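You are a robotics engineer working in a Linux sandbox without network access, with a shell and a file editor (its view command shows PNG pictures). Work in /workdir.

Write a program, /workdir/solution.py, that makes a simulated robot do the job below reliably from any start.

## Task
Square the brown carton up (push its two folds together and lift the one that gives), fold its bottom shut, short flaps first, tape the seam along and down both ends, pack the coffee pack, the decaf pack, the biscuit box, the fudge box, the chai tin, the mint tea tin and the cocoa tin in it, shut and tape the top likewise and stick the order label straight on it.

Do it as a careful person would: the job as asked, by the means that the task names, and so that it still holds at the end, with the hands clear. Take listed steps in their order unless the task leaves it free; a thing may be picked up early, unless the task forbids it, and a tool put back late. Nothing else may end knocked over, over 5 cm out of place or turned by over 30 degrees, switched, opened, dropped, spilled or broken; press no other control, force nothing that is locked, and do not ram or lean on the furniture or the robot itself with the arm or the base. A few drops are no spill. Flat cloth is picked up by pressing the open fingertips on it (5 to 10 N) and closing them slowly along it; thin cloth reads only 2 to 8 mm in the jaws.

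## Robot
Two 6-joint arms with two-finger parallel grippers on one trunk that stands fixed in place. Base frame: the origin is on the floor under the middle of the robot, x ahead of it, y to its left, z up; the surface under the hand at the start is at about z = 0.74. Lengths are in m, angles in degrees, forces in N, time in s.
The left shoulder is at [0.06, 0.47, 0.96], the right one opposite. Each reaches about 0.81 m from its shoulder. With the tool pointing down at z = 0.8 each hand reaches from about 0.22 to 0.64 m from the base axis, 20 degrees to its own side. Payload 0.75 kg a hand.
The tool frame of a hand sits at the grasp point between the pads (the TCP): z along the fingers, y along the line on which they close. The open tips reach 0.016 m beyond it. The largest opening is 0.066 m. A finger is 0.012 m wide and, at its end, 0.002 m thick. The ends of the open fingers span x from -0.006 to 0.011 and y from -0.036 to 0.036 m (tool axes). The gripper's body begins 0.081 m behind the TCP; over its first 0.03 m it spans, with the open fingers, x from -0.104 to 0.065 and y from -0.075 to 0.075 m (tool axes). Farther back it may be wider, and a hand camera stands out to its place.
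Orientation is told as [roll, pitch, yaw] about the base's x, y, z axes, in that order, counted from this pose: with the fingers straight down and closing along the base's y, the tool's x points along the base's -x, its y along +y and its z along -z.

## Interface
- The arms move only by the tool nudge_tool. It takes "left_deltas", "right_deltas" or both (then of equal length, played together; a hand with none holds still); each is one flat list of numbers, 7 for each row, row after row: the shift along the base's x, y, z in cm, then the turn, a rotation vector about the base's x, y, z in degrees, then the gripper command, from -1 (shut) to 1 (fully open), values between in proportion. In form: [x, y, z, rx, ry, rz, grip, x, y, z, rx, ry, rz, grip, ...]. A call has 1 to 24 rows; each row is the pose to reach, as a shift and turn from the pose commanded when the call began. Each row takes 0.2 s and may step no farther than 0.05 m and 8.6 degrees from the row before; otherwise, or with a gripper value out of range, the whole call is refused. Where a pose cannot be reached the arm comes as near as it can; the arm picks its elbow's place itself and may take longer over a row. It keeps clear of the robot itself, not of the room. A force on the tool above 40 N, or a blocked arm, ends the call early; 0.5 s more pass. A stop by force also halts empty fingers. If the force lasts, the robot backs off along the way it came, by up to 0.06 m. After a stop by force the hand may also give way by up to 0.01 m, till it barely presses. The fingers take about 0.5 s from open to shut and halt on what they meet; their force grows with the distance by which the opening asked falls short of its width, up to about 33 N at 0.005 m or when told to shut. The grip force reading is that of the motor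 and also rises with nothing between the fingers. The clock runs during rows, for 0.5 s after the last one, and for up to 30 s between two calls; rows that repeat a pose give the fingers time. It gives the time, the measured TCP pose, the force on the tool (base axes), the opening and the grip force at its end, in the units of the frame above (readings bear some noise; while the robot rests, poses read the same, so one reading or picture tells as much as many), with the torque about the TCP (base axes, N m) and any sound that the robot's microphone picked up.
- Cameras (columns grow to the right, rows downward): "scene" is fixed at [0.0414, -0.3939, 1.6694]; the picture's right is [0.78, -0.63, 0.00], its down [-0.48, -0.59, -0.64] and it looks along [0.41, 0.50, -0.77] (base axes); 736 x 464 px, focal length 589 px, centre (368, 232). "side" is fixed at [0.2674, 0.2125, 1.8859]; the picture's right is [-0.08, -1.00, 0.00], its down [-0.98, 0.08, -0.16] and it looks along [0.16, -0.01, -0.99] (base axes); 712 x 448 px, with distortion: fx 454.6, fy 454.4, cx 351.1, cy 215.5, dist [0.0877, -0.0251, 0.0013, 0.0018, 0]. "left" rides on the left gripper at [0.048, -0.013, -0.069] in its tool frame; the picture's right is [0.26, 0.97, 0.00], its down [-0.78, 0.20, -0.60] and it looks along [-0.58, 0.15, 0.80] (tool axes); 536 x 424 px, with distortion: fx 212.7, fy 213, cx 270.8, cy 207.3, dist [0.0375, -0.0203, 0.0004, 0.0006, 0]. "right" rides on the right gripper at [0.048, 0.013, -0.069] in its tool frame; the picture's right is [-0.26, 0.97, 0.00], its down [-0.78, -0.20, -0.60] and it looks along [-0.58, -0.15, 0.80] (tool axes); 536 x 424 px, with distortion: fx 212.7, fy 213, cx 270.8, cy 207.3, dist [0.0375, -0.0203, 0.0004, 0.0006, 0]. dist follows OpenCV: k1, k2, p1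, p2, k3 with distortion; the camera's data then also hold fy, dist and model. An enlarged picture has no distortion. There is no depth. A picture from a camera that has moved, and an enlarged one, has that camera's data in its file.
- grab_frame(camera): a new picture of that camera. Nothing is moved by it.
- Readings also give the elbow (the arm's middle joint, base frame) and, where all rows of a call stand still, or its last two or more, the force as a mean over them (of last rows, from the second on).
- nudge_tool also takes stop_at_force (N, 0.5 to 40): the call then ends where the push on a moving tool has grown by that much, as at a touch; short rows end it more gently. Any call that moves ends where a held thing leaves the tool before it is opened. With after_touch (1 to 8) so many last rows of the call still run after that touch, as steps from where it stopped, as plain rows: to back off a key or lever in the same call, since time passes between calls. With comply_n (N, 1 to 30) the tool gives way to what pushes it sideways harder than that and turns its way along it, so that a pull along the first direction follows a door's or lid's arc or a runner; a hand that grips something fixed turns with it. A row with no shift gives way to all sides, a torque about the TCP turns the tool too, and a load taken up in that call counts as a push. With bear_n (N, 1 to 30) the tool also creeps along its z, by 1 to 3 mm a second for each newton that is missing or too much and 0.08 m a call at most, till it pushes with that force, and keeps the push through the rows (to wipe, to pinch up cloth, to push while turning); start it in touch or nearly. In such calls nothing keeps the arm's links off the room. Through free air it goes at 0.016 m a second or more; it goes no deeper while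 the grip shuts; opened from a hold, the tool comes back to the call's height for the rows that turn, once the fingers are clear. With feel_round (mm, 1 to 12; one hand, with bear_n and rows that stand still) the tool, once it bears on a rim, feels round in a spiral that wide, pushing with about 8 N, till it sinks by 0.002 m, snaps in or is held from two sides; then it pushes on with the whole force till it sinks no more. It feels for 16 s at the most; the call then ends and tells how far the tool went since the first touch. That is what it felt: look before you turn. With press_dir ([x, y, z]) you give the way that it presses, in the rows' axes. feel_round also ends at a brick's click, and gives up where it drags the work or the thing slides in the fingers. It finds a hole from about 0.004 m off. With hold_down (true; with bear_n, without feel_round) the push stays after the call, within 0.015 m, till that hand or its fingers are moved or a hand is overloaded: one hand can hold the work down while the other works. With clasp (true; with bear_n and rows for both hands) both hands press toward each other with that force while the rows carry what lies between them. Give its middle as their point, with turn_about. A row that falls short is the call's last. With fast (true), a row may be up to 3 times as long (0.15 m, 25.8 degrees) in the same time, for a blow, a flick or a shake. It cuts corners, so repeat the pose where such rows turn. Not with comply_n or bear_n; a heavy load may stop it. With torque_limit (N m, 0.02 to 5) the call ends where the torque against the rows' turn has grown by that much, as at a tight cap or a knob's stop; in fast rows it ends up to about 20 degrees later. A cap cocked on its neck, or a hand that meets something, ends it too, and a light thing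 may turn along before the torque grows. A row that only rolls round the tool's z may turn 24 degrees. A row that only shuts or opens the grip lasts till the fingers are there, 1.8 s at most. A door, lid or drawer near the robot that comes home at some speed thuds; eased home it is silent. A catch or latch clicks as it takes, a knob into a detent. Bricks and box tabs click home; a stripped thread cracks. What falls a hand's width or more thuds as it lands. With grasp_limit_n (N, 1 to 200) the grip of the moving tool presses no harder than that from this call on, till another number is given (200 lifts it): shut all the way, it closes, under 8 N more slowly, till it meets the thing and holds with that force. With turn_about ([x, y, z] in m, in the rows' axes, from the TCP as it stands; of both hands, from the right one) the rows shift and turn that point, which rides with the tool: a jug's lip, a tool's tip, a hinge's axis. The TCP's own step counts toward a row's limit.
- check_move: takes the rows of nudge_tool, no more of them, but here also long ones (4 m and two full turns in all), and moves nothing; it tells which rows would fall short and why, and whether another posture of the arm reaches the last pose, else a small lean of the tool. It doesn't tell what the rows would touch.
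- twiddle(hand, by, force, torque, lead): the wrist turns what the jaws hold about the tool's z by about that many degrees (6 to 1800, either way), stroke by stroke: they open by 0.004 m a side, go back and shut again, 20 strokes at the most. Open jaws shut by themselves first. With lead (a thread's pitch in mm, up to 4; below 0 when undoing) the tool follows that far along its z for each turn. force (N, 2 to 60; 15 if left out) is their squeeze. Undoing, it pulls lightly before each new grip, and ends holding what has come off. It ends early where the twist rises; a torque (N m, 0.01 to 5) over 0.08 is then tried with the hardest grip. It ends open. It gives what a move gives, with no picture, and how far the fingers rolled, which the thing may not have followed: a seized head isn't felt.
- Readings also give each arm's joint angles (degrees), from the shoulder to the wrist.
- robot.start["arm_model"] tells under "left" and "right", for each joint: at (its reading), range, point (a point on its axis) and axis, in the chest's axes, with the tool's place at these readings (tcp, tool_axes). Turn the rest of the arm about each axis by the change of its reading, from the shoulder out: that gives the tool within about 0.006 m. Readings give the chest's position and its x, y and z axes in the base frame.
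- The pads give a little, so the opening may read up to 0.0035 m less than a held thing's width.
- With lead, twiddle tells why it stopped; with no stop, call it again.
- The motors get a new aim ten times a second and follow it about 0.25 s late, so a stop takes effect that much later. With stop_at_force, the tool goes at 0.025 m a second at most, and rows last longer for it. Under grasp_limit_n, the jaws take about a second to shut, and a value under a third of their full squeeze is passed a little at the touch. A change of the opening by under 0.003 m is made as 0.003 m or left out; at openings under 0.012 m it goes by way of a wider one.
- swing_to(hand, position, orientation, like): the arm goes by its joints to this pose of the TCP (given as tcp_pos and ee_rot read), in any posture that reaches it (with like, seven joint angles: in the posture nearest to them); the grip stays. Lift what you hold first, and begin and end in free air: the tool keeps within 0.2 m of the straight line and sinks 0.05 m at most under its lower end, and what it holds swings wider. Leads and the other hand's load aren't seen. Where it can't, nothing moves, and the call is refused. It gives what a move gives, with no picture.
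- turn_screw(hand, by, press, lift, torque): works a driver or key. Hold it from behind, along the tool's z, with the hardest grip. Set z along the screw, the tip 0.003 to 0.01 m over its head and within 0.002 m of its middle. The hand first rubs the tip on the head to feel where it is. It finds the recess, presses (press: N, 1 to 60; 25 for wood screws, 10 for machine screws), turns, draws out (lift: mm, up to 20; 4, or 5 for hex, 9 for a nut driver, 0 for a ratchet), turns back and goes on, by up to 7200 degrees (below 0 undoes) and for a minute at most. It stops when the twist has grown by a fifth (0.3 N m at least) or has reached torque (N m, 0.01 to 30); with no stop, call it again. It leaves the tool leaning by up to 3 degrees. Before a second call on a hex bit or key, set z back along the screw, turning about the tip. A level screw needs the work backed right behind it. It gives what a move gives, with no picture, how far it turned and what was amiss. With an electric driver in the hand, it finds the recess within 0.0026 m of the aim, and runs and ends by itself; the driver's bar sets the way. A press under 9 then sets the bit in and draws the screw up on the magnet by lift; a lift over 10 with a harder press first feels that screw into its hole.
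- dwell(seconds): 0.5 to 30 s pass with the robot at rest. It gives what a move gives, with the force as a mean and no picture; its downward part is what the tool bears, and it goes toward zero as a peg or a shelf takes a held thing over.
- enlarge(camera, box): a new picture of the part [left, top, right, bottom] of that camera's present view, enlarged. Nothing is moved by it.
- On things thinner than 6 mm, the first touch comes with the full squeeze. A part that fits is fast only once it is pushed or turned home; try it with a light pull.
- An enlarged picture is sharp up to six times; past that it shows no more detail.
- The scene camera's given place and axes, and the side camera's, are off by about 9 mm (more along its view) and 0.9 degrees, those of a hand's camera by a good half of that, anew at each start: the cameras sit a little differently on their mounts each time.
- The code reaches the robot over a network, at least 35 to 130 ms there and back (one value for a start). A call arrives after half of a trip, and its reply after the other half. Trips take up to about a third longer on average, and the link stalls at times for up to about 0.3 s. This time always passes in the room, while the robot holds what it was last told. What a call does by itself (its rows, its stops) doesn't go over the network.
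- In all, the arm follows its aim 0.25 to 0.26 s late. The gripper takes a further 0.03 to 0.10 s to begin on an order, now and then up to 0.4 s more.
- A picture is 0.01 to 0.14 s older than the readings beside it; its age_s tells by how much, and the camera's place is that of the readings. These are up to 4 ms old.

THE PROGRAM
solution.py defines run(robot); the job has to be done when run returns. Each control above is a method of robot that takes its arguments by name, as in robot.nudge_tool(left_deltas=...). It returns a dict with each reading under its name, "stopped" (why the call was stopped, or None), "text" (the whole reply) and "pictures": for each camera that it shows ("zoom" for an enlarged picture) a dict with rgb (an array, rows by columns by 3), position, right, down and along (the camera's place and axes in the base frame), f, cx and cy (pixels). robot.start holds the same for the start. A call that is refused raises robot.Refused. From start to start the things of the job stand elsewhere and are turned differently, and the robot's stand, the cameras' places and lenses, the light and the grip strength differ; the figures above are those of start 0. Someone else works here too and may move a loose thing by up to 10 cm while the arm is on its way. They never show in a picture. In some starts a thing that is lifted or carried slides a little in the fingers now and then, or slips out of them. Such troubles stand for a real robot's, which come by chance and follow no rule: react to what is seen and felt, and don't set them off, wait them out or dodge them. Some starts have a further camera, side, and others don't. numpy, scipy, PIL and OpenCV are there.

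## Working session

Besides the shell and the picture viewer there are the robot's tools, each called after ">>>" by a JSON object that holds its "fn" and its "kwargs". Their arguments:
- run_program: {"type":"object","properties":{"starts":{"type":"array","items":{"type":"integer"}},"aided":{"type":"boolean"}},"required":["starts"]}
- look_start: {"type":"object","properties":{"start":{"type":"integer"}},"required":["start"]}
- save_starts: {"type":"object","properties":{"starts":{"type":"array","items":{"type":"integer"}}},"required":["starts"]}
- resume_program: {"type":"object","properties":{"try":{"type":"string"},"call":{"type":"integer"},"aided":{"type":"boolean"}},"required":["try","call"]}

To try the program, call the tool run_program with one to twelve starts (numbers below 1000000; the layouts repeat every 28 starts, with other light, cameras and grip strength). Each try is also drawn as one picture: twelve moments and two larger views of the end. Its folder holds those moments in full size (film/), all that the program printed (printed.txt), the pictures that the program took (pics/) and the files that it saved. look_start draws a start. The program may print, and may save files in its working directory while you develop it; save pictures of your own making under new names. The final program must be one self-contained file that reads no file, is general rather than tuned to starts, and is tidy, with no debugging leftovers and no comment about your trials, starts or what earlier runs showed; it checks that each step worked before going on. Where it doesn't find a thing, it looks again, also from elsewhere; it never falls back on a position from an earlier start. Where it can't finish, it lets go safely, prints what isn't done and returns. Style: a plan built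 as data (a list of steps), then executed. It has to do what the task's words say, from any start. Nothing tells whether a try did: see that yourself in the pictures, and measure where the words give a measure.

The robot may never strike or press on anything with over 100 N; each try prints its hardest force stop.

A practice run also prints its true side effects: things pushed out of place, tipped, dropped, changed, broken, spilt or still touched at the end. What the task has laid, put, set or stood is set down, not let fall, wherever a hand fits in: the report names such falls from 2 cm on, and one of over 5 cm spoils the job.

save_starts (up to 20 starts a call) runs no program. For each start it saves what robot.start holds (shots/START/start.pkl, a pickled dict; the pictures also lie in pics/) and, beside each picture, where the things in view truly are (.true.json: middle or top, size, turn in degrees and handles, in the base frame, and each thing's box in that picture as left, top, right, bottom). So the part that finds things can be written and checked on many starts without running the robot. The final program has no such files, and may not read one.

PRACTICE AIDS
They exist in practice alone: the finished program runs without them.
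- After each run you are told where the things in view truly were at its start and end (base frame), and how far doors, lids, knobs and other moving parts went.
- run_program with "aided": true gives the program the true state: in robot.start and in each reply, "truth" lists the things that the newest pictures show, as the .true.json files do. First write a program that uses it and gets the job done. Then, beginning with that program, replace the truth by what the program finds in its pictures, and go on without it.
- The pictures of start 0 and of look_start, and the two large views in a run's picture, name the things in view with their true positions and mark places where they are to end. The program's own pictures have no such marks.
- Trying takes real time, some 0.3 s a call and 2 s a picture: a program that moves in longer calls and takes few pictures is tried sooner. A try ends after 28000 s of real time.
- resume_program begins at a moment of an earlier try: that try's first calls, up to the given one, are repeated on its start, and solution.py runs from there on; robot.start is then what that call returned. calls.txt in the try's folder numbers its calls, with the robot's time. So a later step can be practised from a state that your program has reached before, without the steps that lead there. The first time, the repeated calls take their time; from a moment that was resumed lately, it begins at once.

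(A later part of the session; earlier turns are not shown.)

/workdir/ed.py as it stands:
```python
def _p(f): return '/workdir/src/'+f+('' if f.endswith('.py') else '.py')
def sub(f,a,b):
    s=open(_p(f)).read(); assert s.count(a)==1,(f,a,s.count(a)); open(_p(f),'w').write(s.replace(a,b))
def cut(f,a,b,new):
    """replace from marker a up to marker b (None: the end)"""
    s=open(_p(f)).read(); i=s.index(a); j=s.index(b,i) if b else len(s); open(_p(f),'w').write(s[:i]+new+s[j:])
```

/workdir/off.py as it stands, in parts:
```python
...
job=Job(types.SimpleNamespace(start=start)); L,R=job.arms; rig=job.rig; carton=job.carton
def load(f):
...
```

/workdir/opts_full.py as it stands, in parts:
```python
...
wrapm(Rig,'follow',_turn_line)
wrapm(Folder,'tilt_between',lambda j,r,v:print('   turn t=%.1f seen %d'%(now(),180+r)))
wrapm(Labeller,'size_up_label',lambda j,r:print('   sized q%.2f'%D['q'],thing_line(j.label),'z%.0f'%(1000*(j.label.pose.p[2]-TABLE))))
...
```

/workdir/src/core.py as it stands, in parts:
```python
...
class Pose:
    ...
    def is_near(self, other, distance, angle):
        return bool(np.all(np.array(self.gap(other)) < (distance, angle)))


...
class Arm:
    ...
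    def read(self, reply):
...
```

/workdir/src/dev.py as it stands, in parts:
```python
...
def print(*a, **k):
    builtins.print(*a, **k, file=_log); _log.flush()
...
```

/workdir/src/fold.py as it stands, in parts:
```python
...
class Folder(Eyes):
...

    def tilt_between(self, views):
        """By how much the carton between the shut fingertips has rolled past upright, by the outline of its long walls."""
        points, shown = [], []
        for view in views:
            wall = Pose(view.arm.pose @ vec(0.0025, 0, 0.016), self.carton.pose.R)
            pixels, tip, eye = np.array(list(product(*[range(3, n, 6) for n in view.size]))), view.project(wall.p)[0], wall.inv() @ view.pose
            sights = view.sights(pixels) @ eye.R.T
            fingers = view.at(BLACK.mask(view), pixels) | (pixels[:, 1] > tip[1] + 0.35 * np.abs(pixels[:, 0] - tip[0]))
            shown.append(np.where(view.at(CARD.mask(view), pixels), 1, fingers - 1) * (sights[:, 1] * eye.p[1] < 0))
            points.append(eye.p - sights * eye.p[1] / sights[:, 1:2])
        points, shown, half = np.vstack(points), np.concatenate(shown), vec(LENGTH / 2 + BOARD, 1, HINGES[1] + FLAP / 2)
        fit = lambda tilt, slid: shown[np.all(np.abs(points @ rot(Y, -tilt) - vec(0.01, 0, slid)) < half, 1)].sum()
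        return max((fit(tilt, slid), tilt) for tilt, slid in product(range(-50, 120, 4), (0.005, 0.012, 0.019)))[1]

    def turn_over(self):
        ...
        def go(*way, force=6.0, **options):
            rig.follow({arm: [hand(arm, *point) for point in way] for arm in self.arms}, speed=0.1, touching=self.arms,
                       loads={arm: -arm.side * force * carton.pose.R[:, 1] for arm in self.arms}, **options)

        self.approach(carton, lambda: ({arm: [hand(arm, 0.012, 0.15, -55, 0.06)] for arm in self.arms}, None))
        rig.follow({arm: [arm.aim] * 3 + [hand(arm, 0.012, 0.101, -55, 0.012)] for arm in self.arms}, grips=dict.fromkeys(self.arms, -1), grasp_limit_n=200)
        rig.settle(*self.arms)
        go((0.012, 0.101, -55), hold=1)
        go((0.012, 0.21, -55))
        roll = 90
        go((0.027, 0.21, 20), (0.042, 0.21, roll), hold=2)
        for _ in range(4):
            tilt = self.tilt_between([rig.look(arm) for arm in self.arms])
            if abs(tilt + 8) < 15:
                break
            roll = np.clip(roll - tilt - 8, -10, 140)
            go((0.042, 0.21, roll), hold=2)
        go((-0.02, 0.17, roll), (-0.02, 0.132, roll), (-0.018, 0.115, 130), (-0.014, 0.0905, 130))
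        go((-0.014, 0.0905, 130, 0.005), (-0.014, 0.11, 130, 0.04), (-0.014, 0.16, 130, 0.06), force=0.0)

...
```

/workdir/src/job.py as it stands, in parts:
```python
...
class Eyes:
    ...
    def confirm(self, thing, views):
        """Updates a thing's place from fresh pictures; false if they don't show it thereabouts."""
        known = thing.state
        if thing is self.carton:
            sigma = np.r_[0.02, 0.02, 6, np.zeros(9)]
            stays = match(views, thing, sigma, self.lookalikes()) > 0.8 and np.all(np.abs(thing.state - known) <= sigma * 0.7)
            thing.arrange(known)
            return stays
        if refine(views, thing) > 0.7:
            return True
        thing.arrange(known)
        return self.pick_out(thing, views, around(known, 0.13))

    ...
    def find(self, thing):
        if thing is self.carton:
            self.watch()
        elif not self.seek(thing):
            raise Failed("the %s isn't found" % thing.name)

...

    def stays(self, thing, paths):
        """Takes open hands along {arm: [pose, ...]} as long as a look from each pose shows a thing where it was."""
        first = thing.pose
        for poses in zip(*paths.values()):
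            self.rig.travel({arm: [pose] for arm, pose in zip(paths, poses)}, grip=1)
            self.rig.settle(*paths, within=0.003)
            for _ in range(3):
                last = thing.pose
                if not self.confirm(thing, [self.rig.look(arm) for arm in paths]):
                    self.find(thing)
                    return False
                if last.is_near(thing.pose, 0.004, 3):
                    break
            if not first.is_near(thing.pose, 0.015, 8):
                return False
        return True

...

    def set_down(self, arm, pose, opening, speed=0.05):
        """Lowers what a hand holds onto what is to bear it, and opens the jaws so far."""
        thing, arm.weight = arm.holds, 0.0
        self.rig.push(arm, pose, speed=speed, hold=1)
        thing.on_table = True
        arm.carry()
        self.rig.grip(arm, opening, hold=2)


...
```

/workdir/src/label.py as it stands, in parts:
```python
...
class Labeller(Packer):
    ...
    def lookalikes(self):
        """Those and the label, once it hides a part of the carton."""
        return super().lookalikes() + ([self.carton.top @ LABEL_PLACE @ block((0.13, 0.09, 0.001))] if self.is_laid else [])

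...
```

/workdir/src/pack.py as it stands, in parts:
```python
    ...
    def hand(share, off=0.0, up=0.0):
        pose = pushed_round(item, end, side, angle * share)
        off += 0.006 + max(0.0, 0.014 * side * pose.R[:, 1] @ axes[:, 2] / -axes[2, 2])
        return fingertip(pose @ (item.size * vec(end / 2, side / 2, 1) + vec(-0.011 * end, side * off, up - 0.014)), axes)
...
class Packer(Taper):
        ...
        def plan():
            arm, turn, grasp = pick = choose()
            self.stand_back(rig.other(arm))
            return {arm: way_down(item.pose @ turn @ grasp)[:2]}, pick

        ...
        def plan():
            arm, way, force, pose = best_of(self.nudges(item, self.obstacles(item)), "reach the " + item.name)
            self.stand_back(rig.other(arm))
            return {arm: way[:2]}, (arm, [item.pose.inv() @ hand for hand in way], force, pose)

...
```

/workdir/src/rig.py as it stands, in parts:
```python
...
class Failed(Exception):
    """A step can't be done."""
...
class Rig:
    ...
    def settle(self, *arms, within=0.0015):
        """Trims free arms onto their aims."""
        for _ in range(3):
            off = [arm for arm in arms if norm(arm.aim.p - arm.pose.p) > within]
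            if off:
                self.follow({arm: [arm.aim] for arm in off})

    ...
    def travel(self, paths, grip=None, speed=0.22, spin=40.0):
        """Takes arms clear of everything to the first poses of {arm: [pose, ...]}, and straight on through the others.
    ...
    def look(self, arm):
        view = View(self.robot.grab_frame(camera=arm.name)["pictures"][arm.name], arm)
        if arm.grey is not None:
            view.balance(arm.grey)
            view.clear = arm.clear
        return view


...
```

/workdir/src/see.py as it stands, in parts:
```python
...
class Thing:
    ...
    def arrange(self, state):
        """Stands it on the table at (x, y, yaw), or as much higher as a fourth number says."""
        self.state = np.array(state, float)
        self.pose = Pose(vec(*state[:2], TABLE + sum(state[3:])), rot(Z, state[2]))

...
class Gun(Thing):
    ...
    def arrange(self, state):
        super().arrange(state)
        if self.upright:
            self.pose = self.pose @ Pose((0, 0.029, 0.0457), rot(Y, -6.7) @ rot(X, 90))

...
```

View /workdir/v/a.png

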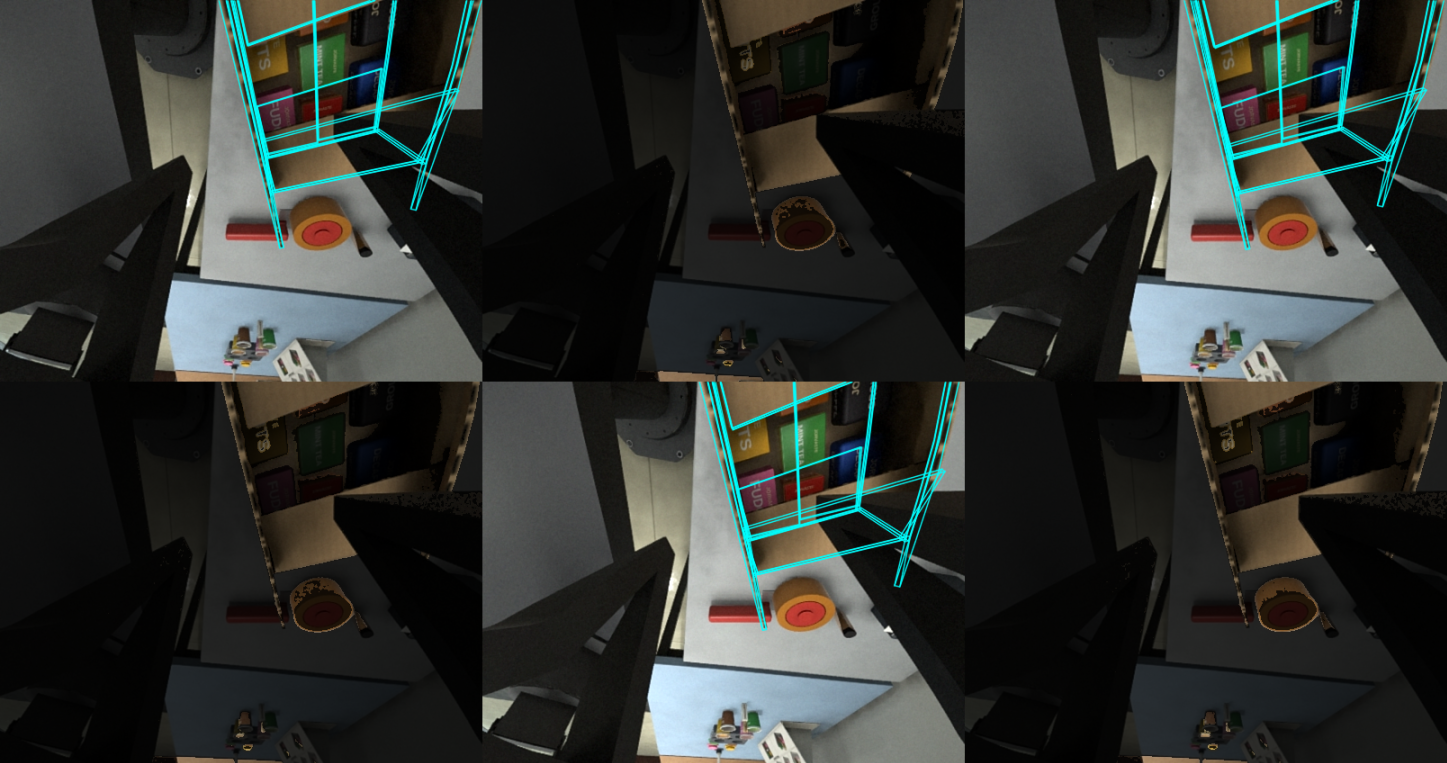

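```bash
cd /workdir; cat > /tmp/e.py <<'E'
from ed import *
cut('job','    def stays(self, thing, paths):','    def set_down(self', '''    def stays(self, thing, paths, sure):
        """Takes open hands along {arm: [pose, ...]} as long as a look from each pose shows a thing where it was.

        Once its place is sure, a look that doesn't make it out is let pass.
        """
        first = thing.pose
        for poses in zip(*paths.values()):
            self.rig.travel({arm: [pose] for arm, pose in zip(paths, poses)}, grip=1)
            self.rig.settle(*paths, within=0.003)
            for _ in range(3):
                last = thing.pose
                if not (self.confirm(thing, [self.rig.look(arm) for arm in paths]) or sure):
                    self.find(thing)
                    return False
                if last.is_near(thing.pose, 0.004, 3):
                    break
            if not first.is_near(thing.pose, 0.015, 8):
                return False
        return True

    def approach(self, thing, plan):
        """Brings the hands to where they begin on a thing; `plan` gives their paths and whatever else it has chosen, which is handed on."""
        found_unmoved = 0
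        for _ in range(5):
            paths, choice = plan()
            before = thing.pose
            if self.stays(thing, paths, found_unmoved > 1):
                return choice
            found_unmoved = found_unmoved + 1 if before.is_near(thing.pose, 0.006, 3) else 0
        raise Failed("the %s doesn't stay put" % thing.name)

''')
sub('job','''self.lookalikes()) > 0.8 and np.all(np.abs(thing.state - known) <= sigma * 0.7)
            thing.arrange(known)
            return stays''','''self.lookalikes()) > 0.8 - 0.05 * self.attempt
            stays = stays and np.all(np.abs(thing.state - known) <= sigma * 0.7)
            thing.arrange(known)
            return stays''')
E
./py /tmp/e.py; grep -n "stays(" src/*.py; grep -A26 "STEP 7.0" runs/210_start117/log.txt | head -60 | cut -c1-200; echo; for d in runs/2*_start* runs/19*_start*; do s=$(grep -h "turn t=" $d/log.txt 2>/dev/null | awk '{ if ($3=="angle") printf "%s ", $4; else printf "[%s] ", $4}'); [ -n "$s" ] && echo "${d#runs/} $s"; done
```

```text
src/job.py:170:    def stays(self, thing, paths, sure):
src/job.py:196:            if self.stays(thing, paths, found_unmoved > 1):
STEP 7.0 turn_over  t=334.1
   turn t=351.4 angle 360 low 136 l(10,-91,37) r(14,89,36)
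   turn t=353.3 angle 38 low 224 l(8,-91,34) r(12,90,33)
   turn t=358.5 angle 271 low 219 l(11,-91,24) r(15,89,26)
   turn t=358.5 seen 274
   turn t=362.8 angle 107 low 184 l(3,-91,32) r(8,90,31)
   turn t=362.8 seen 158
   turn t=369.9 angle 89 low 124 l(-23,-91,46) r(-34,89,43)
   turn t=372.2 angle 90 low 124 l(40,-148,46) r(30,149,40)
   watch t=394 m0.89 q0.56 n4 est (413,-61,793) y-18 sh90 U(20,-6,-5,-12) | err(68,-25,-71) 89.4 up(10,-3,0) phi88 bB=90 fB=90 lB=91
   taped share 0.09
STEP 8.0 watch  t=393.5
   FAILED t=412.0 | l p(251,49,1124) e(-1,2,-1) r0.8 F(2,-8,4) o65.6 | r p(274,-173,1138) e(-2,0,4) r1.0 F(3,5,4) o65.6
    est (413,-61,793) y-18 sh90 U(20,-6,-5,-12) | err(68,-25,-71) 89.4 up(10,-3,0) phi88 bB=90 fB=90 lB=91
pack the coffee pack: the carton isn't as it should be
pack the coffee pack: the carton isn't as it should be
pack the coffee pack: the carton isn't as it should be
pack the coffee pack: the carton isn't as it should be
   watch t=512 m0.89 q0.56 n4 est (414,-61,793) y-19 sh88 U(22,-5,-2,-13) | err(69,-26,-71) 88.9 up(10,-3,0) phi88 bB=90 fB=90 lB=91
   recovered t=512
   pick_out True q0.91 coff(2,-1,0)
STEP 8.4 check false t=515.9
STEP 8.0 watch  t=515.9
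   FAILED t=535.1 | l p(251,44,1127) e(-2,-4,3) r0.5 F(2,-8,3) o65.6 | r p(275,-174,1137) e(-2,0,3) r1.5 F(2,5,4) o65.6
    est (414,-61,793) y-19 sh88 U(22,-5,-2,-13) | err(69,-26,-71) 88.9 up(10,-3,0) phi88 bB=90 fB=90 lB=91
pack the coffee pack: the carton isn't as it should be
NOT DONE pack the coffee pack

201_start105 360 1 150 [146] 175 [174] 180 180 
201_start48 360 2 154 [150] 175 [174] 183 180 
201_start61 360 3 185 [186] 185 180 
201_start62 360 99 258 [254] 124 [130] 167 [170] 186 180 
201_start64 360 8 167 [162] 181 180 
201_start66 360 1 145 [146] 171 [174] 180 180 
201_start76 360 2 180 [182] 183 180 
201_start79 360 1 152 [150] 174 [170] 183 180 
206_start17 360 103 247 [254] 123 [130] 165 [166] 186 180 
206_start24 360 1 187 [190] 169 [170] 183 180 
206_start25 360 2 193 [194] 171 [170] 185 180 
206_start26 360 4 183 [186] 184 180 
206_start7 360 1 147 [146] 172 [174] 180 180 
210_start112 360 2 147 [146] 172 [170] 180 180 
210_start113 360 132 198 [198] 171 [174] 188 180 
210_start114 360 1 146 [146] 172 [174] 180 180 
210_start115 0 2 211 [210] 172 [158] 185 180 
210_start117 360 38 271 [274] 107 [158] 89 90 
210_start118 360 3 203 [202] 172 [174] 188 180 
210_start120 360 1 156 [154] 173 [170] 182 180 
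210_start121 0 4 191 [190] 172 [170] 185 180 
210_start122 360 2 192 [194] 170 [170] 184 180 
210_start123 360 2 173 [174] 183 180 
210_start124 0 1 145 [146] 171 [174] 181 180 
198_start21 0 3 214 213 188 180 
198_start47 360 2 147 147 180 180 
198_start48 360 2 153 153 182 180 
198_start49 360 1 169 169 183 180 
198_start50 360 14 185 171 185 180 
198_start51 360 41 238 238 270 270 
198_start60 0 1 147 147 183 180 
198_start77 360 3 187 186 185 180 
199_start51 0 138 211 [202] 169 [166] 190 180 
```

```bash
cd /workdir; cat > /tmp/e.py <<'E'
from ed import *
sub('fold','''    def tilt_between(self, views):
        """By how much the carton between the shut fingertips has rolled past upright, by the outline of its long walls."""''','''    def tilt_between(self, views, likely):
        """By how much the carton between the shut fingertips has rolled past upright, by the outline of its long walls.

        That repeats with each half turn, so it is sought round what is likely.
        """''')
sub('fold','product(range(-50, 120, 4), (0.005, 0.012, 0.019))','product(likely + np.arange(-84, 85, 4), (0.005, 0.012, 0.019))')
cut('fold','        roll = 90\n','        go((-0.02, 0.17, roll)','''        roll, tilt = 90, 30
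        go((0.027, 0.21, 20), (0.042, 0.21, roll), hold=2)
        for _ in range(7):
            tilt = self.tilt_between([rig.look(arm) for arm in self.arms], tilt)
            if abs(tilt + 8) < 15:
                break
            step = np.clip(roll - np.clip(tilt + 8, -50, 50), -10, 140) - roll
            roll, tilt = roll + step, tilt + step - 0.6 * (tilt + step)
            go((0.042, 0.21, roll), hold=2)
''')
sub('fold','tilt + step - 0.6 * (tilt + step)','0.2 * (tilt + step)')
sub('opts',"lambda j,r,v:print('   turn t=%.1f seen","lambda j,r,v,l:print('   turn t=%.1f seen")
E
./py /tmp/e.py; sed -i "s/lambda j,r,v:print('   turn t=%.1f seen/lambda j,r,v,l:print('   turn t=%.1f seen/" opts_full.py; cat > /tmp/a.py <<'E'
from off import *
import re
for dd in sorted(glob.glob('runs/210_*')+glob.glob('runs/206_*')+glob.glob('runs/201_*')+glob.glob('runs/198_*')):
    if not os.path.exists(dd+'/log.txt'): continue
    ang={int(float(a)):int(b) for a,b in re.findall(r'turn t=([\d.]+) angle (\d+)',open(dd+'/log.txt').read())}
    s=''
    for f in sorted(glob.glob(dd+'/v*_turn.pkl')):
        t=int(os.path.basename(f)[1:5]); a=ang.get(t,ang.get(t-1))
        if a is None or not 100<a<280: continue
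        V,d=load(f)
        if V[0].hand.p[2]<0.92: continue
        for v in V: v.arm.pose=v.hand
        s+=' %d:%s'%(a,[int(180+job.tilt_between(V,l)) for l in (30,8,-8)])
    print(dd[5:],s)
E
./py /tmp/a.py
```

```text
198_start21  214:[206, 212, 212]
198_start47  147:[146, 148, 148]
198_start48  153:[150, 148, 148]
198_start49  169:[166, 164, 164]
198_start50  185:[190, 192, 192]
198_start51  238:[254, 252, 252]
198_start60  147:[150, 148, 148]
198_start77  187:[190, 188, 188]
201_start105  150:[150, 148, 148] 175:[174, 176, 176]
201_start48  154:[150, 152, 152] 175:[174, 176, 176]
201_start61  185:[186, 184, 184]
201_start62  258:[254, 256, 256] 124:[126, 128, 128] 167:[170, 168, 168]
201_start64  167:[166, 164, 164]
201_start66  145:[146, 144, 144] 171:[174, 172, 172]
201_start76  180:[182, 180, 180]
201_start79  152:[150, 152, 152] 174:[174, 172, 172]
206_start17  103:[126, 104, 100] 247:[254, 256, 256] 123:[126, 128, 128] 165:[166, 168, 168]
206_start24  187:[190, 192, 192] 169:[170, 172, 172]
206_start25  193:[194, 192, 192] 171:[170, 168, 168]
206_start26  183:[186, 184, 184]
206_start7  147:[146, 144, 144] 172:[174, 172, 172]
210_start112  147:[146, 148, 148] 172:[170, 172, 172]
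210_start113  132:[126, 104, 96] 198:[198, 196, 196] 171:[174, 176, 176]
210_start114  146:[146, 144, 144] 172:[174, 172, 172]
210_start115  211:[210, 208, 208] 172:[158, 160, 160]
210_start116 
210_start117  271:[274, 272, 256] 107:[158, 104, 104]
210_start118  203:[202, 204, 204] 172:[174, 172, 172]
210_start120  156:[154, 156, 156] 173:[170, 172, 172]
210_start121  191:[190, 188, 188] 172:[170, 172, 172]
210_start122  192:[194, 192, 192] 170:[170, 168, 168]
210_start123  173:[174, 176, 176]
210_start124  145:[150, 148, 148] 171:[174, 172, 172]
```

```bash
cd /workdir; cat src/tape.py src/label.py; grep -A32 "STEP 11.3" runs/210_start113/log.txt | head -50 | cut -c1-170; ls runs/210_start113/v06*
```

```text
# ---------------------------------------------------------------- the job: taping

GUN_HANDLE = vec(-0.052, -0.017, 0.029)
GUN_GRIP = Pose(GUN_HANDLE, tool_axes(lean(48, 0), -Y))
ROLLER = 0.012  # its radius
TAIL = 0.043  # how far the tape goes down each end


class HeldGun(Thing):
    """The gun in a hand; its state is how far it has slid and turned in the fingers."""

    def __init__(self, gun, arm):
        super().__init__(gun.name, gun.parts, gun.blocks)
        self.gun, self.arm = gun, arm
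        self.arrange(np.zeros(6))

    def arrange(self, state):
        self.state = np.array(state, float)
        self.arm.carry(self.gun, GUN_GRIP.inv() @ Pose(GUN_HANDLE + state[:3], from_turn(state[3:])) @ Pose(-GUN_HANDLE))
        self.pose = self.arm.pose @ self.arm.in_hand

    def hand_for(self, top, x, z, pitch):
        """The tool pose that has the gun upright over the seam, nose down by a pitch, with its roller at x, z."""
        return top @ Pose((x, 0, z), rot(Y, pitch) @ rot(X, 90)) @ Pose(-self.gun.contact) @ self.arm.in_hand.inv()


class Taper(Folder):
    """Works the tape gun."""

    def ways_to_gun(self, pose):
        """The hand's poses, by height, over its pose at the lying gun, as they are or a little askew or ahead: (score, poses)."""
        for twist, ahead in product(range(-12, 13, 2), (0, 0.005, 0.01, 0.015)):
            over = lambda height, low=pose.turned(Z, twist).shifted(ahead * X): low.shifted(height * Z)
            yield less(ease(self.right, [over(0.09), over(0)], enough=4), abs(twist) / 5 + ahead / 0.008), over

    def over_gun(self, pose):
        return best_of(self.ways_to_gun(pose), "reach the gun")

    def can_take_gun(self):
        """Whether the hand gets at the lying gun's handle, and the gun lies clear of the carton."""
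        pose, room = self.gun.pose @ GUN_GRIP, self.rig.clearance(self.right, 0.052, self.obstacles(self.gun)[1:])
        return any(score is not None and room(over(0)) > 0.003 for score, over in self.ways_to_gun(pose))

    def drag_gun(self):
        """Takes the gun by its handle in whatever way the hand gets at it, and draws it toward its place."""
        rig, right, gun = self.rig, self.right, self.gun

        def ways():
            """The gun's free ways, with what they cost: it turns early or late, wholly or in part, and goes over what it can't go round."""
            blocks, miss, t = self.obstacles(gun)[1:], wrap(self.gun_home - gun.state), np.linspace(0, 1, 9)
            for share, late, lift in product((1, 0.7, 0.4), (1, 2, 0.5), (0.003, 0.085)):
                places = gun.state + miss * np.column_stack([t ** (1 / late), t ** (1 / late), share * t ** late])
                way = [Pose(vec(x, y, TABLE + lift), rot(Z, yaw)) for x, y, yaw in places]
                gaps = [min(gap_to(blocks, [pose @ ball[:3]]) - ball[3] for ball in gun.balls) for pose in way]
                if min(gaps) > min(0.005, gaps[0] - 0.004):
                    yield 8 * (1 - share) + 60 * lift - min(np.mean(gaps), 0.04) / 0.02, [gun.pose, *way, way[-1].shifted(-lift * Z)]

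        def plan():
            options, room = [], rig.clearance(right, 0.052, self.obstacles(gun)[1:])
            for (cost, way), back, tilt, roll in product(ways(), (0, 0.04, 0.08), (48, 25, 0, -20), (1, -1)):
                grip = Pose(GUN_HANDLE - back * X, tool_axes(lean(tilt, 0), roll * Y))
                hand = [(way[0] @ grip).shifted(0.06 * Z)] + [pose @ grip for pose in way] + [(way[-1] @ grip).shifted(0.07 * Z)]
                if ease(right, hand) and (back == 0 or way[1].p[2] < TABLE + 0.01):
                    options.append((less(ease(right, hand, room, 6), cost + back / 0.02), (grip, hand)))
            grip, hand = best_of(options, "reach the gun")
            return {right: hand[:1]}, (grip, hand)

        grip, (_, _, *hand, away) = self.approach(gun, plan)
        rig.move(right, (gun.pose @ grip).shifted(0.03 * Z), gun.pose @ grip, grip=jaws(0.052), speed=0.08)
        self.grip_gun()
        rig.push(right, *hand[1:], spin=20)
        rig.grip(right, 0.052)
        rig.move(right, away, grip=1)
        gun.arrange(place_of(hand[-1] @ grip.inv()))
        self.find(gun)

    def grip_gun(self):
        if not 0.017 < self.rig.grip(self.right, 0, hold=4, grasp_limit_n=200) < 0.027:
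            raise Failed("the gun's handle isn't between the fingers")

    def lay_gun(self):
        """Takes the gun, which has come to stand on its roller, by the top of its roll and tips it back onto its side."""
        rig, right, gun = self.rig, self.right, self.gun

        def way(grip):
            ground, first = Pose(vec(*gun.state[:2], TABLE), rot(Z, gun.state[2])), gun.pose @ grip
            tipped = [first.turned(ground.R[:, 0], -angle, ground @ (0.025 * Y)).shifted(ground.R @ vec(0, -0.0008 * angle, 0.004)) for angle in (0, 30, 62)]
            return [first.back(0.06), first, *tipped, tipped[-1].back(0.07)]

        def plan():
            room = rig.clearance(right, 0.066, self.obstacles(gun))
            grips = [Pose((0.036, 0.0085, 0.029), tool_axes(rot(Z, tilt) @ -Y, roll * Z)).back(0.044) for tilt, roll in product((0, 20, -20, 40), (1, -1))]
            grip = best_of([(ease(right, way(grip), room), grip) for grip in grips], "lay the gun on its side")
            return {right: way(grip)[:1]}, grip

        _, first, *tipped, away = way(self.approach(gun, plan))
        rig.move(right, first, speed=0.08)
        if not 0.04 < rig.grip(right, 0, hold=4, grasp_limit_n=200) < 0.06:
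            raise Failed("the gun's roll isn't between the fingers")
        rig.push(right, *tipped, spin=25)
        rig.grip(right, 0.066)
        rig.push(right, away)
        gun.tip()
        self.find(gun)
        if gun.upright:
            raise Failed("the gun doesn't tip over")

    def take_gun(self):
        rig, right, gun = self.rig, self.right, self.gun
        if gun.upright:
            self.lay_gun()
        for _ in range(3):
            if not (self.is_gun_back() or self.can_take_gun()):
                self.drag_gun()
        over = lambda height: self.over_gun(gun.pose @ GUN_GRIP)(height)
        self.approach(gun, lambda: ({right: [over(0.09), over(0.05)]}, None))
        rig.move(right, over(0.03), grip=jaws(0.052), speed=0.1)
        rig.move(right, over(0.0), speed=0.08)
        self.grip_gun()
        self.held, gun.on_table, gun.has_fallen = HeldGun(gun, right), False, False
        rig.push(right, right.aim.shifted(0.08 * Z), speed=0.1)
        self.check_gun()

    def sees_gun(self):
        """Looks how far the gun has slid and swung in the fingers; false if that can't be made out."""
        views, held, fits = [self.rig.look(self.right)], self.held, []
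        known = held.state
        for slide in (0, 0.008, -0.008, 0.016):
            for swing in (0, 7, -7, -14):
                held.arrange(known + vec(slide, 0, 0, 0, swing, 0))
                fits.append((refine(views, held, (0.01, 0.001, 0.005, 1.5, 8, 2)), held.state))
        fit, state = max(fits, key=lambda fit: fit[0])
        held.arrange(state if fit > 0.5 else known)
        return fit > 0.5

    def check_gun(self):
        if not self.sees_gun():
            raise Failed("the gun isn't in the hand as it should be")

    def put_gun(self):
        """Lays the gun back where it was found."""
        rig, right, gun = self.rig, self.right, self.gun
        over = lambda height: self.over_gun(gun.pose @ Pose(-self.held.state[0] * X) @ GUN_GRIP)(height)
        for _ in range(3):
            if self.is_gun_back():
                return
            if gun.on_table:
                self.take_gun()
            gun.arrange(self.gun_home)
            rig.travel({right: [over(0.06)]}, speed=0.15, spin=30)
            gun.has_fallen = not self.sees_gun()
            rig.move(right, over(0.018), speed=0.1)
            rig.settle(right, within=0.003)
            self.set_down(right, over(0.002), 0.052)
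            rig.move(right, right.aim.shifted(0.07 * Z), grip=1)
            if not self.confirm(gun, [rig.look(right)]):
                self.find(gun)
        raise Failed("the gun isn't back in its place")

    def is_gun_back(self):
        gun = self.gun
        return gun.on_table and not gun.has_fallen and np.all(np.abs(wrap(gun.state - self.gun_home)) < (0.03, 0.025, 18))

    def roll(self, way, normal=Z, force=0.0, trim=0.0):
        """Rolls the gun through points (x, z, pitch) on a face of the carton, steering it onto the middle and, on a wall, to its height.

        The load is trimmed by up to so many newtons to keep up the force.
        """
        rig, left, right, top = self.rig, self.left, self.right, self.carton.top
        for point in way:
            push = -(force + self.extra) * top.R @ normal
            rig.follow({right: [self.held.hand_for(top, *point).shifted(top.R @ self.veer)], left: [self.holding]}, speed=0.06, spin=25,
                       touching=self.arms, loads={right: push, left: -16 * Z - 0.3 * push * vec(1, 1, 0)})
            self.extra = np.clip(self.extra + 0.5 * (force - right.felt() @ top.R @ normal), -0.4 * trim, trim)
            miss = (top.inv() @ right.pose @ right.contact - point[1] * Z) * vec(0, 1, abs(normal[0]))
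            self.veer = np.clip(self.veer - 0.6 * miss, -0.012, 0.012)

    def ease_off(self, point):
        self.extra, self.veer = 0.0, np.zeros(3)
        self.roll([point])

    def hop(self, *way):
        """Takes the gun through the air to its next face."""
        self.extra, self.veer = 0.0, np.zeros(3)
        self.rig.move(self.right, *[self.held.hand_for(self.carton.top, *point) for point in way], speed=0.08, spin=25)
        self.check_gun()
        self.rig.move(self.right, self.held.hand_for(self.carton.top, *way[-1]))
        self.rig.settle(self.right, within=0.003)

    def tape(self):
        """Runs the tape up the far end, along the seam and down the near end, and cuts it there."""
        rig, left, right, top = self.rig, self.left, self.right, self.carton.top
        wall, along = LENGTH / 2 + BOARD + ROLLER, lambda *xs: [(x, ROLLER + BOARD / 2, np.interp(x, [-0.115, 0.115], [35, 60])) for x in xs]
        rig.travel({right: [self.held.hand_for(top, wall + 0.03, 0.0, 72)]}, speed=0.15, spin=30)
        self.hop((wall + 0.02, 0.008 - TAIL, 78))
        rig.sounds.clear()
        for force in (1, 2, 4, 6.5, 9, 9, 10.5, 12):
            self.roll([(wall, 0.004 - TAIL, 78)], X, force)
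            if "rip" in rig.sounds:
                break
            self.check_gun()
        else:
            self.ease_off((wall + 0.02, 0.004 - TAIL, 78))
            raise Failed("the tape doesn't take on the far end")
        self.roll([(wall, 0.006 - TAIL, 78), (wall, -0.024, 78), (wall, -0.008, 76)], X, max(force, 9))
        self.ease_off((wall + 0.002, -0.004, 74))
        self.hop((wall + 0.002, 0.022, 68), (0.112, 0.022, 60))
        self.roll(along(0.11, 0.11, 0.085, 0.06, 0.04), Z, 9, 6)
        self.holding = top @ fingertip(vec(-0.02, 0.062, 0), tool_axes(lean(45, -90), -X))
        rig.move(left, left.aim.shifted(0.02 * Z), self.holding.shifted(0.03 * Z + 0.02 * top.R[:, 1]), self.holding.shifted(0.012 * Z), speed=0.1)
        self.roll(along(0.04, 0.01, -0.02, -0.05, -0.08, -0.104), Z, 9, 6)
        self.ease_off((-0.116, 0.018, 34))
        self.hop((-wall - 0.012, 0.018, 33), (-wall - 0.012, -0.014, 30))
        self.roll([(-wall, z, 30) for z in (-0.014, -0.016, -0.028, 0.005 - TAIL)], -X, 7, 2)
        is_cut = lambda: rig.sounds[-1] == "snap"
        for pitch, force in ((36, 4), (42, 4), (48, 4), (53, 5), (58, 6.5), (63, 8), (66, 9.5), (66, 11)):
            if not is_cut():
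                self.roll([(-wall, 0.012 - TAIL, pitch)], -X, force)
        self.ease_off((-wall - 0.03, -TAIL, 50))
        rig.move(right, self.held.hand_for(top, -wall - 0.03, 0.04, 50), speed=0.1)
        if not is_cut():
            raise Failed("the tape isn't cut")
        rig.move(left, left.aim.shifted(0.02 * Z), left.aim.back(0.08).shifted(0.03 * Z))
        self.stand_back(left)

    def is_taped(self):
        """Whether the upper flaps lie shut, with tape along the seam and down both ends."""
        views, top = self.watch(), self.carton.top
        if not self.are_folded(LONG, 77) or taped_share(views, top, SEAM) < 0.85:
            return False
        for end in (1, -1):
            line = [(end * (LENGTH / 2 + BOARD), 0, z) for z in np.linspace(-0.012, -0.03, 7)]
            pose = self.rig.vantage(self.right, top @ line[3], [top @ vec(end * x, -y, z) for x, y, z in
                                                                ((0.25, 0.06, 0.12), (0.22, 0.1, 0.1), (0.2, 0.1, 0.16), (0.19, 0.15, 0.2))])
            if pose:
                self.rig.travel({self.right: [pose, pose]})
                views = [self.rig.look(self.right)]
            if taped_share(views, top, line) < 0.6:
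                return False
        return True
# ---------------------------------------------------------------- the job: the label

LABEL_PLACE = Pose((0, -0.04, BOARD / 2))  # on the carton's top, beside the seam
LABEL_BEND = vec(-0.019, 0, 0)  # where the label bends when its free end is raised


class Labeller(Packer):
    """Takes the label from its feeder and sticks it on."""

    is_laid = False

    def lookalikes(self):
        """Those and the label, once it hides a part of the carton."""
        return super().lookalikes() + ([self.carton.top @ LABEL_PLACE @ block((0.13, 0.09, 0.001))] if self.is_laid else [])

    def take_label(self):
        """Pinches the label's free end, bending it up, and peels the label off its feeder."""
        rig, right, label = self.rig, self.right, self.label
        sheet = lambda short=0.0: label.pose @ Pose((-short, 0, label.size[2]))
        beside = lambda frame, grip, *way: [frame @ Pose((x, 0, z)) @ grip for x, z in way]
        coming, leaving = [(-0.08, 0.05), (-0.04, -0.012), (-0.004, -0.012)], [(-0.02, 0.004), (-0.07, 0.045), (-0.09, 0.105)]

        def plan():
            room, options = rig.clearance(right, 0.03, self.obstacles(label)), []
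            for tilt, skew, roll in product((30, 35, 42), (10, -10, 20, -20, 30, -30), (1, -1)):
                grip = Pose(LABEL_BEND, rot(Y, tilt)) @ fingertip(-0.022 * X, rot(Z, skew) @ tool_axes(X, roll * Z))
                scores = [ease(right, beside(sheet(), grip, *coming, *leaving), room),
                          ease(right, beside(self.carton.top @ LABEL_PLACE, grip, (0.024, 0.1), (0, 0), (-0.06, 0.04)))]
                options.append((less(all(scores) and sum(scores) or None, abs(tilt - 35) / 3 + abs(skew) / 10), grip))
            grip = best_of(options, "take the label")
            return {right: beside(sheet(), grip, coming[0])}, grip

        self.stand_back(self.left)
        grip = self.approach(label, plan)
        self.size_up_label()
        rig.move(right, right.aim, right.aim, *beside(sheet(), grip, coming[1]), grip=jaws(0.03), speed=0.1, grasp_limit_n=200)
        rig.settle(right)
        for short in (0, 0.01, 0.02):
            rig.move(right, *beside(sheet(short), grip, coming[2]), speed=0.05)
            rig.settle(right)
            rig.push(right, sheet(short) @ grip, grip=-1, hold=3)
            if right.opening < 0.003:
                right.carry(label, (Pose(label.size[2] * Z) @ grip).inv())
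                return rig.push(right, *beside(sheet(short), grip, *leaving))
            rig.grip(right, 0.03)
        raise Failed("the fingers catch the label's feeder")

    def size_up_label(self):
        """Fits the label's height too to a close look, since at that slant a small error in the hand's height puts it far off."""
        label, known = self.label, self.label.state
        label.arrange(np.r_[known, 0])
        if refine([self.rig.look(self.right)], label, (0.03, 0.03, 6, 0.02)) < 0.7:
            label.arrange(known)
        label.state = label.state[:3]

    def has_label(self):
        """Whether the hand has pinched the label and the feeder shows it no more."""
        known = self.label.state
        if refine([self.rig.look(self.right)], self.label) > 0.7:
            self.right.carry()
        self.label.arrange(known)
        return self.right.holds is self.label

    def finger_on_label(self, x, z=0.0):
        return self.carton.top @ LABEL_PLACE @ fingertip(vec(x, 0, z), tool_axes(lean(52, -80), -X))

    def lay_label(self):
        """Lays the hanging label down from its far end, and holds it with one finger while the other hand lets go."""
        rig, left, right, finger = self.rig, self.left, self.right, self.finger_on_label
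        if not right.holds:
            return
        grip = Pose(-self.label.size[2] * Z) @ right.in_hand.inv()
        hand = lambda *way: [self.carton.top @ LABEL_PLACE @ Pose((x, 0, z)) @ grip for x, z in way]
        rig.travel({right: hand((0.024, 0.11))}, speed=0.15, spin=30)
        if not self.confirm(self.carton, [rig.look(left)]):
            self.watch(left)
        rig.move(right, *hand((0.024, 0.077)), speed=0.1)
        rig.settle(right)
        rig.push(right, *hand((0.024, 0.052), (0.008, 0.027), (-0.001, 0.007)))
        right.carry()
        self.is_laid = True
        rig.travel({left: [finger(0.03, 0.05), finger(0.03, 0.015)]}, grip=-1)
        rig.settle(left)
        rig.push(left, finger(0.03), load=-8 * Z)
        rig.grip(right, 0.01, hold=2)
        rig.push(right, *hand((-0.016, 0.007), (-0.034, 0.009), (-0.064, 0.04)))
        rig.move(left, finger(0.03, 0.03))

    def smooth_label(self):
        rig, left, finger = self.rig, self.left, self.finger_on_label
        self.stand_back(self.right)
        rig.travel({left: [finger(0.045, 0.03), finger(0.045, 0.015)]}, grip=-1)
        rig.push(left, finger(0.045), finger(0.0), finger(-0.045), load=-8 * Z)
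        rig.move(left, finger(-0.045, 0.05))

    def is_labelled(self):
        """Whether the label lies flat and straight on the carton's top."""
        self.stand_back(*self.arms)
        views, top = [self.rig.look(arm) for arm in self.arms], self.carton.top @ Pose(Z * BOARD / 2)
        stuck = order_label(top.p[2] - TABLE)
        if not self.pick_out(stuck, views, around(top.p, 0.1)):
            return False
        return abs(wrap(stuck.state[2] - self.carton.state[2], 90)) < 6
STEP 11.3 pack fudge box t=584.9
   confirm True q0.89 fudg(-2,3,0)
   confirm True q0.89 fudg(-3,4,-1)
  >> t=604.3 stopped in row 6 (left hand): the held thing left the tool; the commanded pose is now the measured one
   FAILED t=604.3 | l p(657,429,863) e(0,0,0) r0.0 F(-3,-1,-1) o32.8 | r p(318,-308,1070) e(0,0,0) r0.0 F(0,0,-1) o65.9
    est (383,-55,793) y-54 sh87 U(-1,0,0,1) | err(-1,1,1) -0.2 up(0,0,10) phi88 
pack the fudge box: stopped in row 6 (left hand): the held thing left the tool; the commanded pose is now the measured one
   watch t=622 m0.97 q0.84 n4 est (384,-55,793) y-54 sh86 U(-1,0,0,1) | err(-1,1,1) -0.0 up(0,0,10) phi88 
   recovered t=622
   pick_out False q0.41 fudg(11,-9,-85)T90
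   pick_out True q0.38 fudg(2,12,1)T90
STEP 11.4 check false t=627.5
STEP 11.0 watch  t=627.5
   watch t=635 m0.97 q0.83 n4 est (383,-54,793) y-54 sh87 U(-1,0,1,1) | err(-1,2,1) -0.1 up(0,0,10) phi88 
STEP 11.1 shift -55 t=635.1
STEP 11.2 make_way fudge box t=635.1
STEP 11.3 pack fudge box t=635.1
   pick_out True q0.47 fudg(54,10,5)T90
   confirm True q0.47 fudg(54,10,5)T90
   pick_out True q0.34 fudg(51,10,5)T90
   confirm True q0.34 fudg(51,10,5)T90
   pick_out True q0.58 fudg(26,15,5)T90
   confirm True q0.58 fudg(26,15,5)T90
   confirm True q0.71 fudg(25,15,5)T90
   pick_out True q0.56 fudg(37,14,0)T90
   confirm True q0.56 fudg(37,14,0)T90
   pick_out True q0.56 fudg(37,14,0)T90
   confirm True q0.56 fudg(37,14,0)T90
   pick_out False q0.45 fudg(37,14,0)T90
   confirm False q0.45 fudg(37,14,0)T90
   pick_out False q0.54 fudg(36,14,87)T90
   pick_out True q0.55 fudg(13,13,-89)T90
   pick_out True q0.48 fudg(25,4,88)T90
   confirm True q0.48 fudg(25,4,88)T90
   pick_out True q0.45 fudg(25,4,88)T90
   confirm True q0.45 fudg(25,4,88)T90
   pick_out False q0.38 fudg(25,4,88)T90
   confirm False q0.38 fudg(25,4,88)T90
   pick_out True q0.26 fudg(14,3,89)T90
   pick_out True q0.52 fudg(26,10,87)T90
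   confirm True q0.52 fudg(26,10,87)T90
   pick_out False q0.52 fudg(26,10,87)T90
   confirm False q0.52 fudg(26,10,87)T90
   pick_out True q0.31 fudg(-7,-3,-90)T90
   FAILED t=676.0 | l p(614,469,966) e(2,0,10) r1.1 F(-10,-1,-3) o65.9 | r p(318,-309,1071) e(0,0,-3) r0.6 F(1,0,2) o65.9
    est (383,-54,793) y-54 sh87 U(-1,0,1,1) | err(-1,2,1) -0.1 up(0,0,10) phi88 
pack the fudge box: the fudge box doesn't stay put
   watch t=689 m0.97 q0.86 n4 est (383,-55,793) y-54 sh86 U(-1,0,0,1) | err(-1,1,1) -0.4 up(0,0,10) phi88 
   recovered t=689
--
runs/210_start113/v0604_fail.pkl
runs/210_start113/v0622_watch.pkl
runs/210_start113/v0625_pick.pkl
runs/210_start113/v0627_pick.pkl
runs/210_start113/v0635_watch.pkl
runs/210_start113/v0642_confirm.pkl
runs/210_start113/v0642_pick.pkl
runs/210_start113/v0645_confirm.pkl
runs/210_start113/v0645_pick.pkl
runs/210_start113/v0648_confirm.pkl
runs/210_start113/v0648_pick.pkl
runs/210_start113/v0650_confirm.pkl
runs/210_start113/v0650_pick.pkl
runs/210_start113/v0653_pick.pkl
runs/210_start113/v0656_pick.pkl
runs/210_start113/v0661_confirm.pkl
runs/210_start113/v0661_pick.pkl
runs/210_start113/v0664_confirm.pkl
runs/210_start113/v0664_pick.pkl
runs/210_start113/v0667_pick.pkl
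runs/210_start113/v0672_confirm.pkl
runs/210_start113/v0672_pick.pkl
runs/210_start113/v0676_fail.pkl
runs/210_start113/v0676_pick.pkl
runs/210_start113/v0688_watch.pkl
runs/210_start113/v0692_pick.pkl
runs/210_start113/v0699_watch.pkl
```

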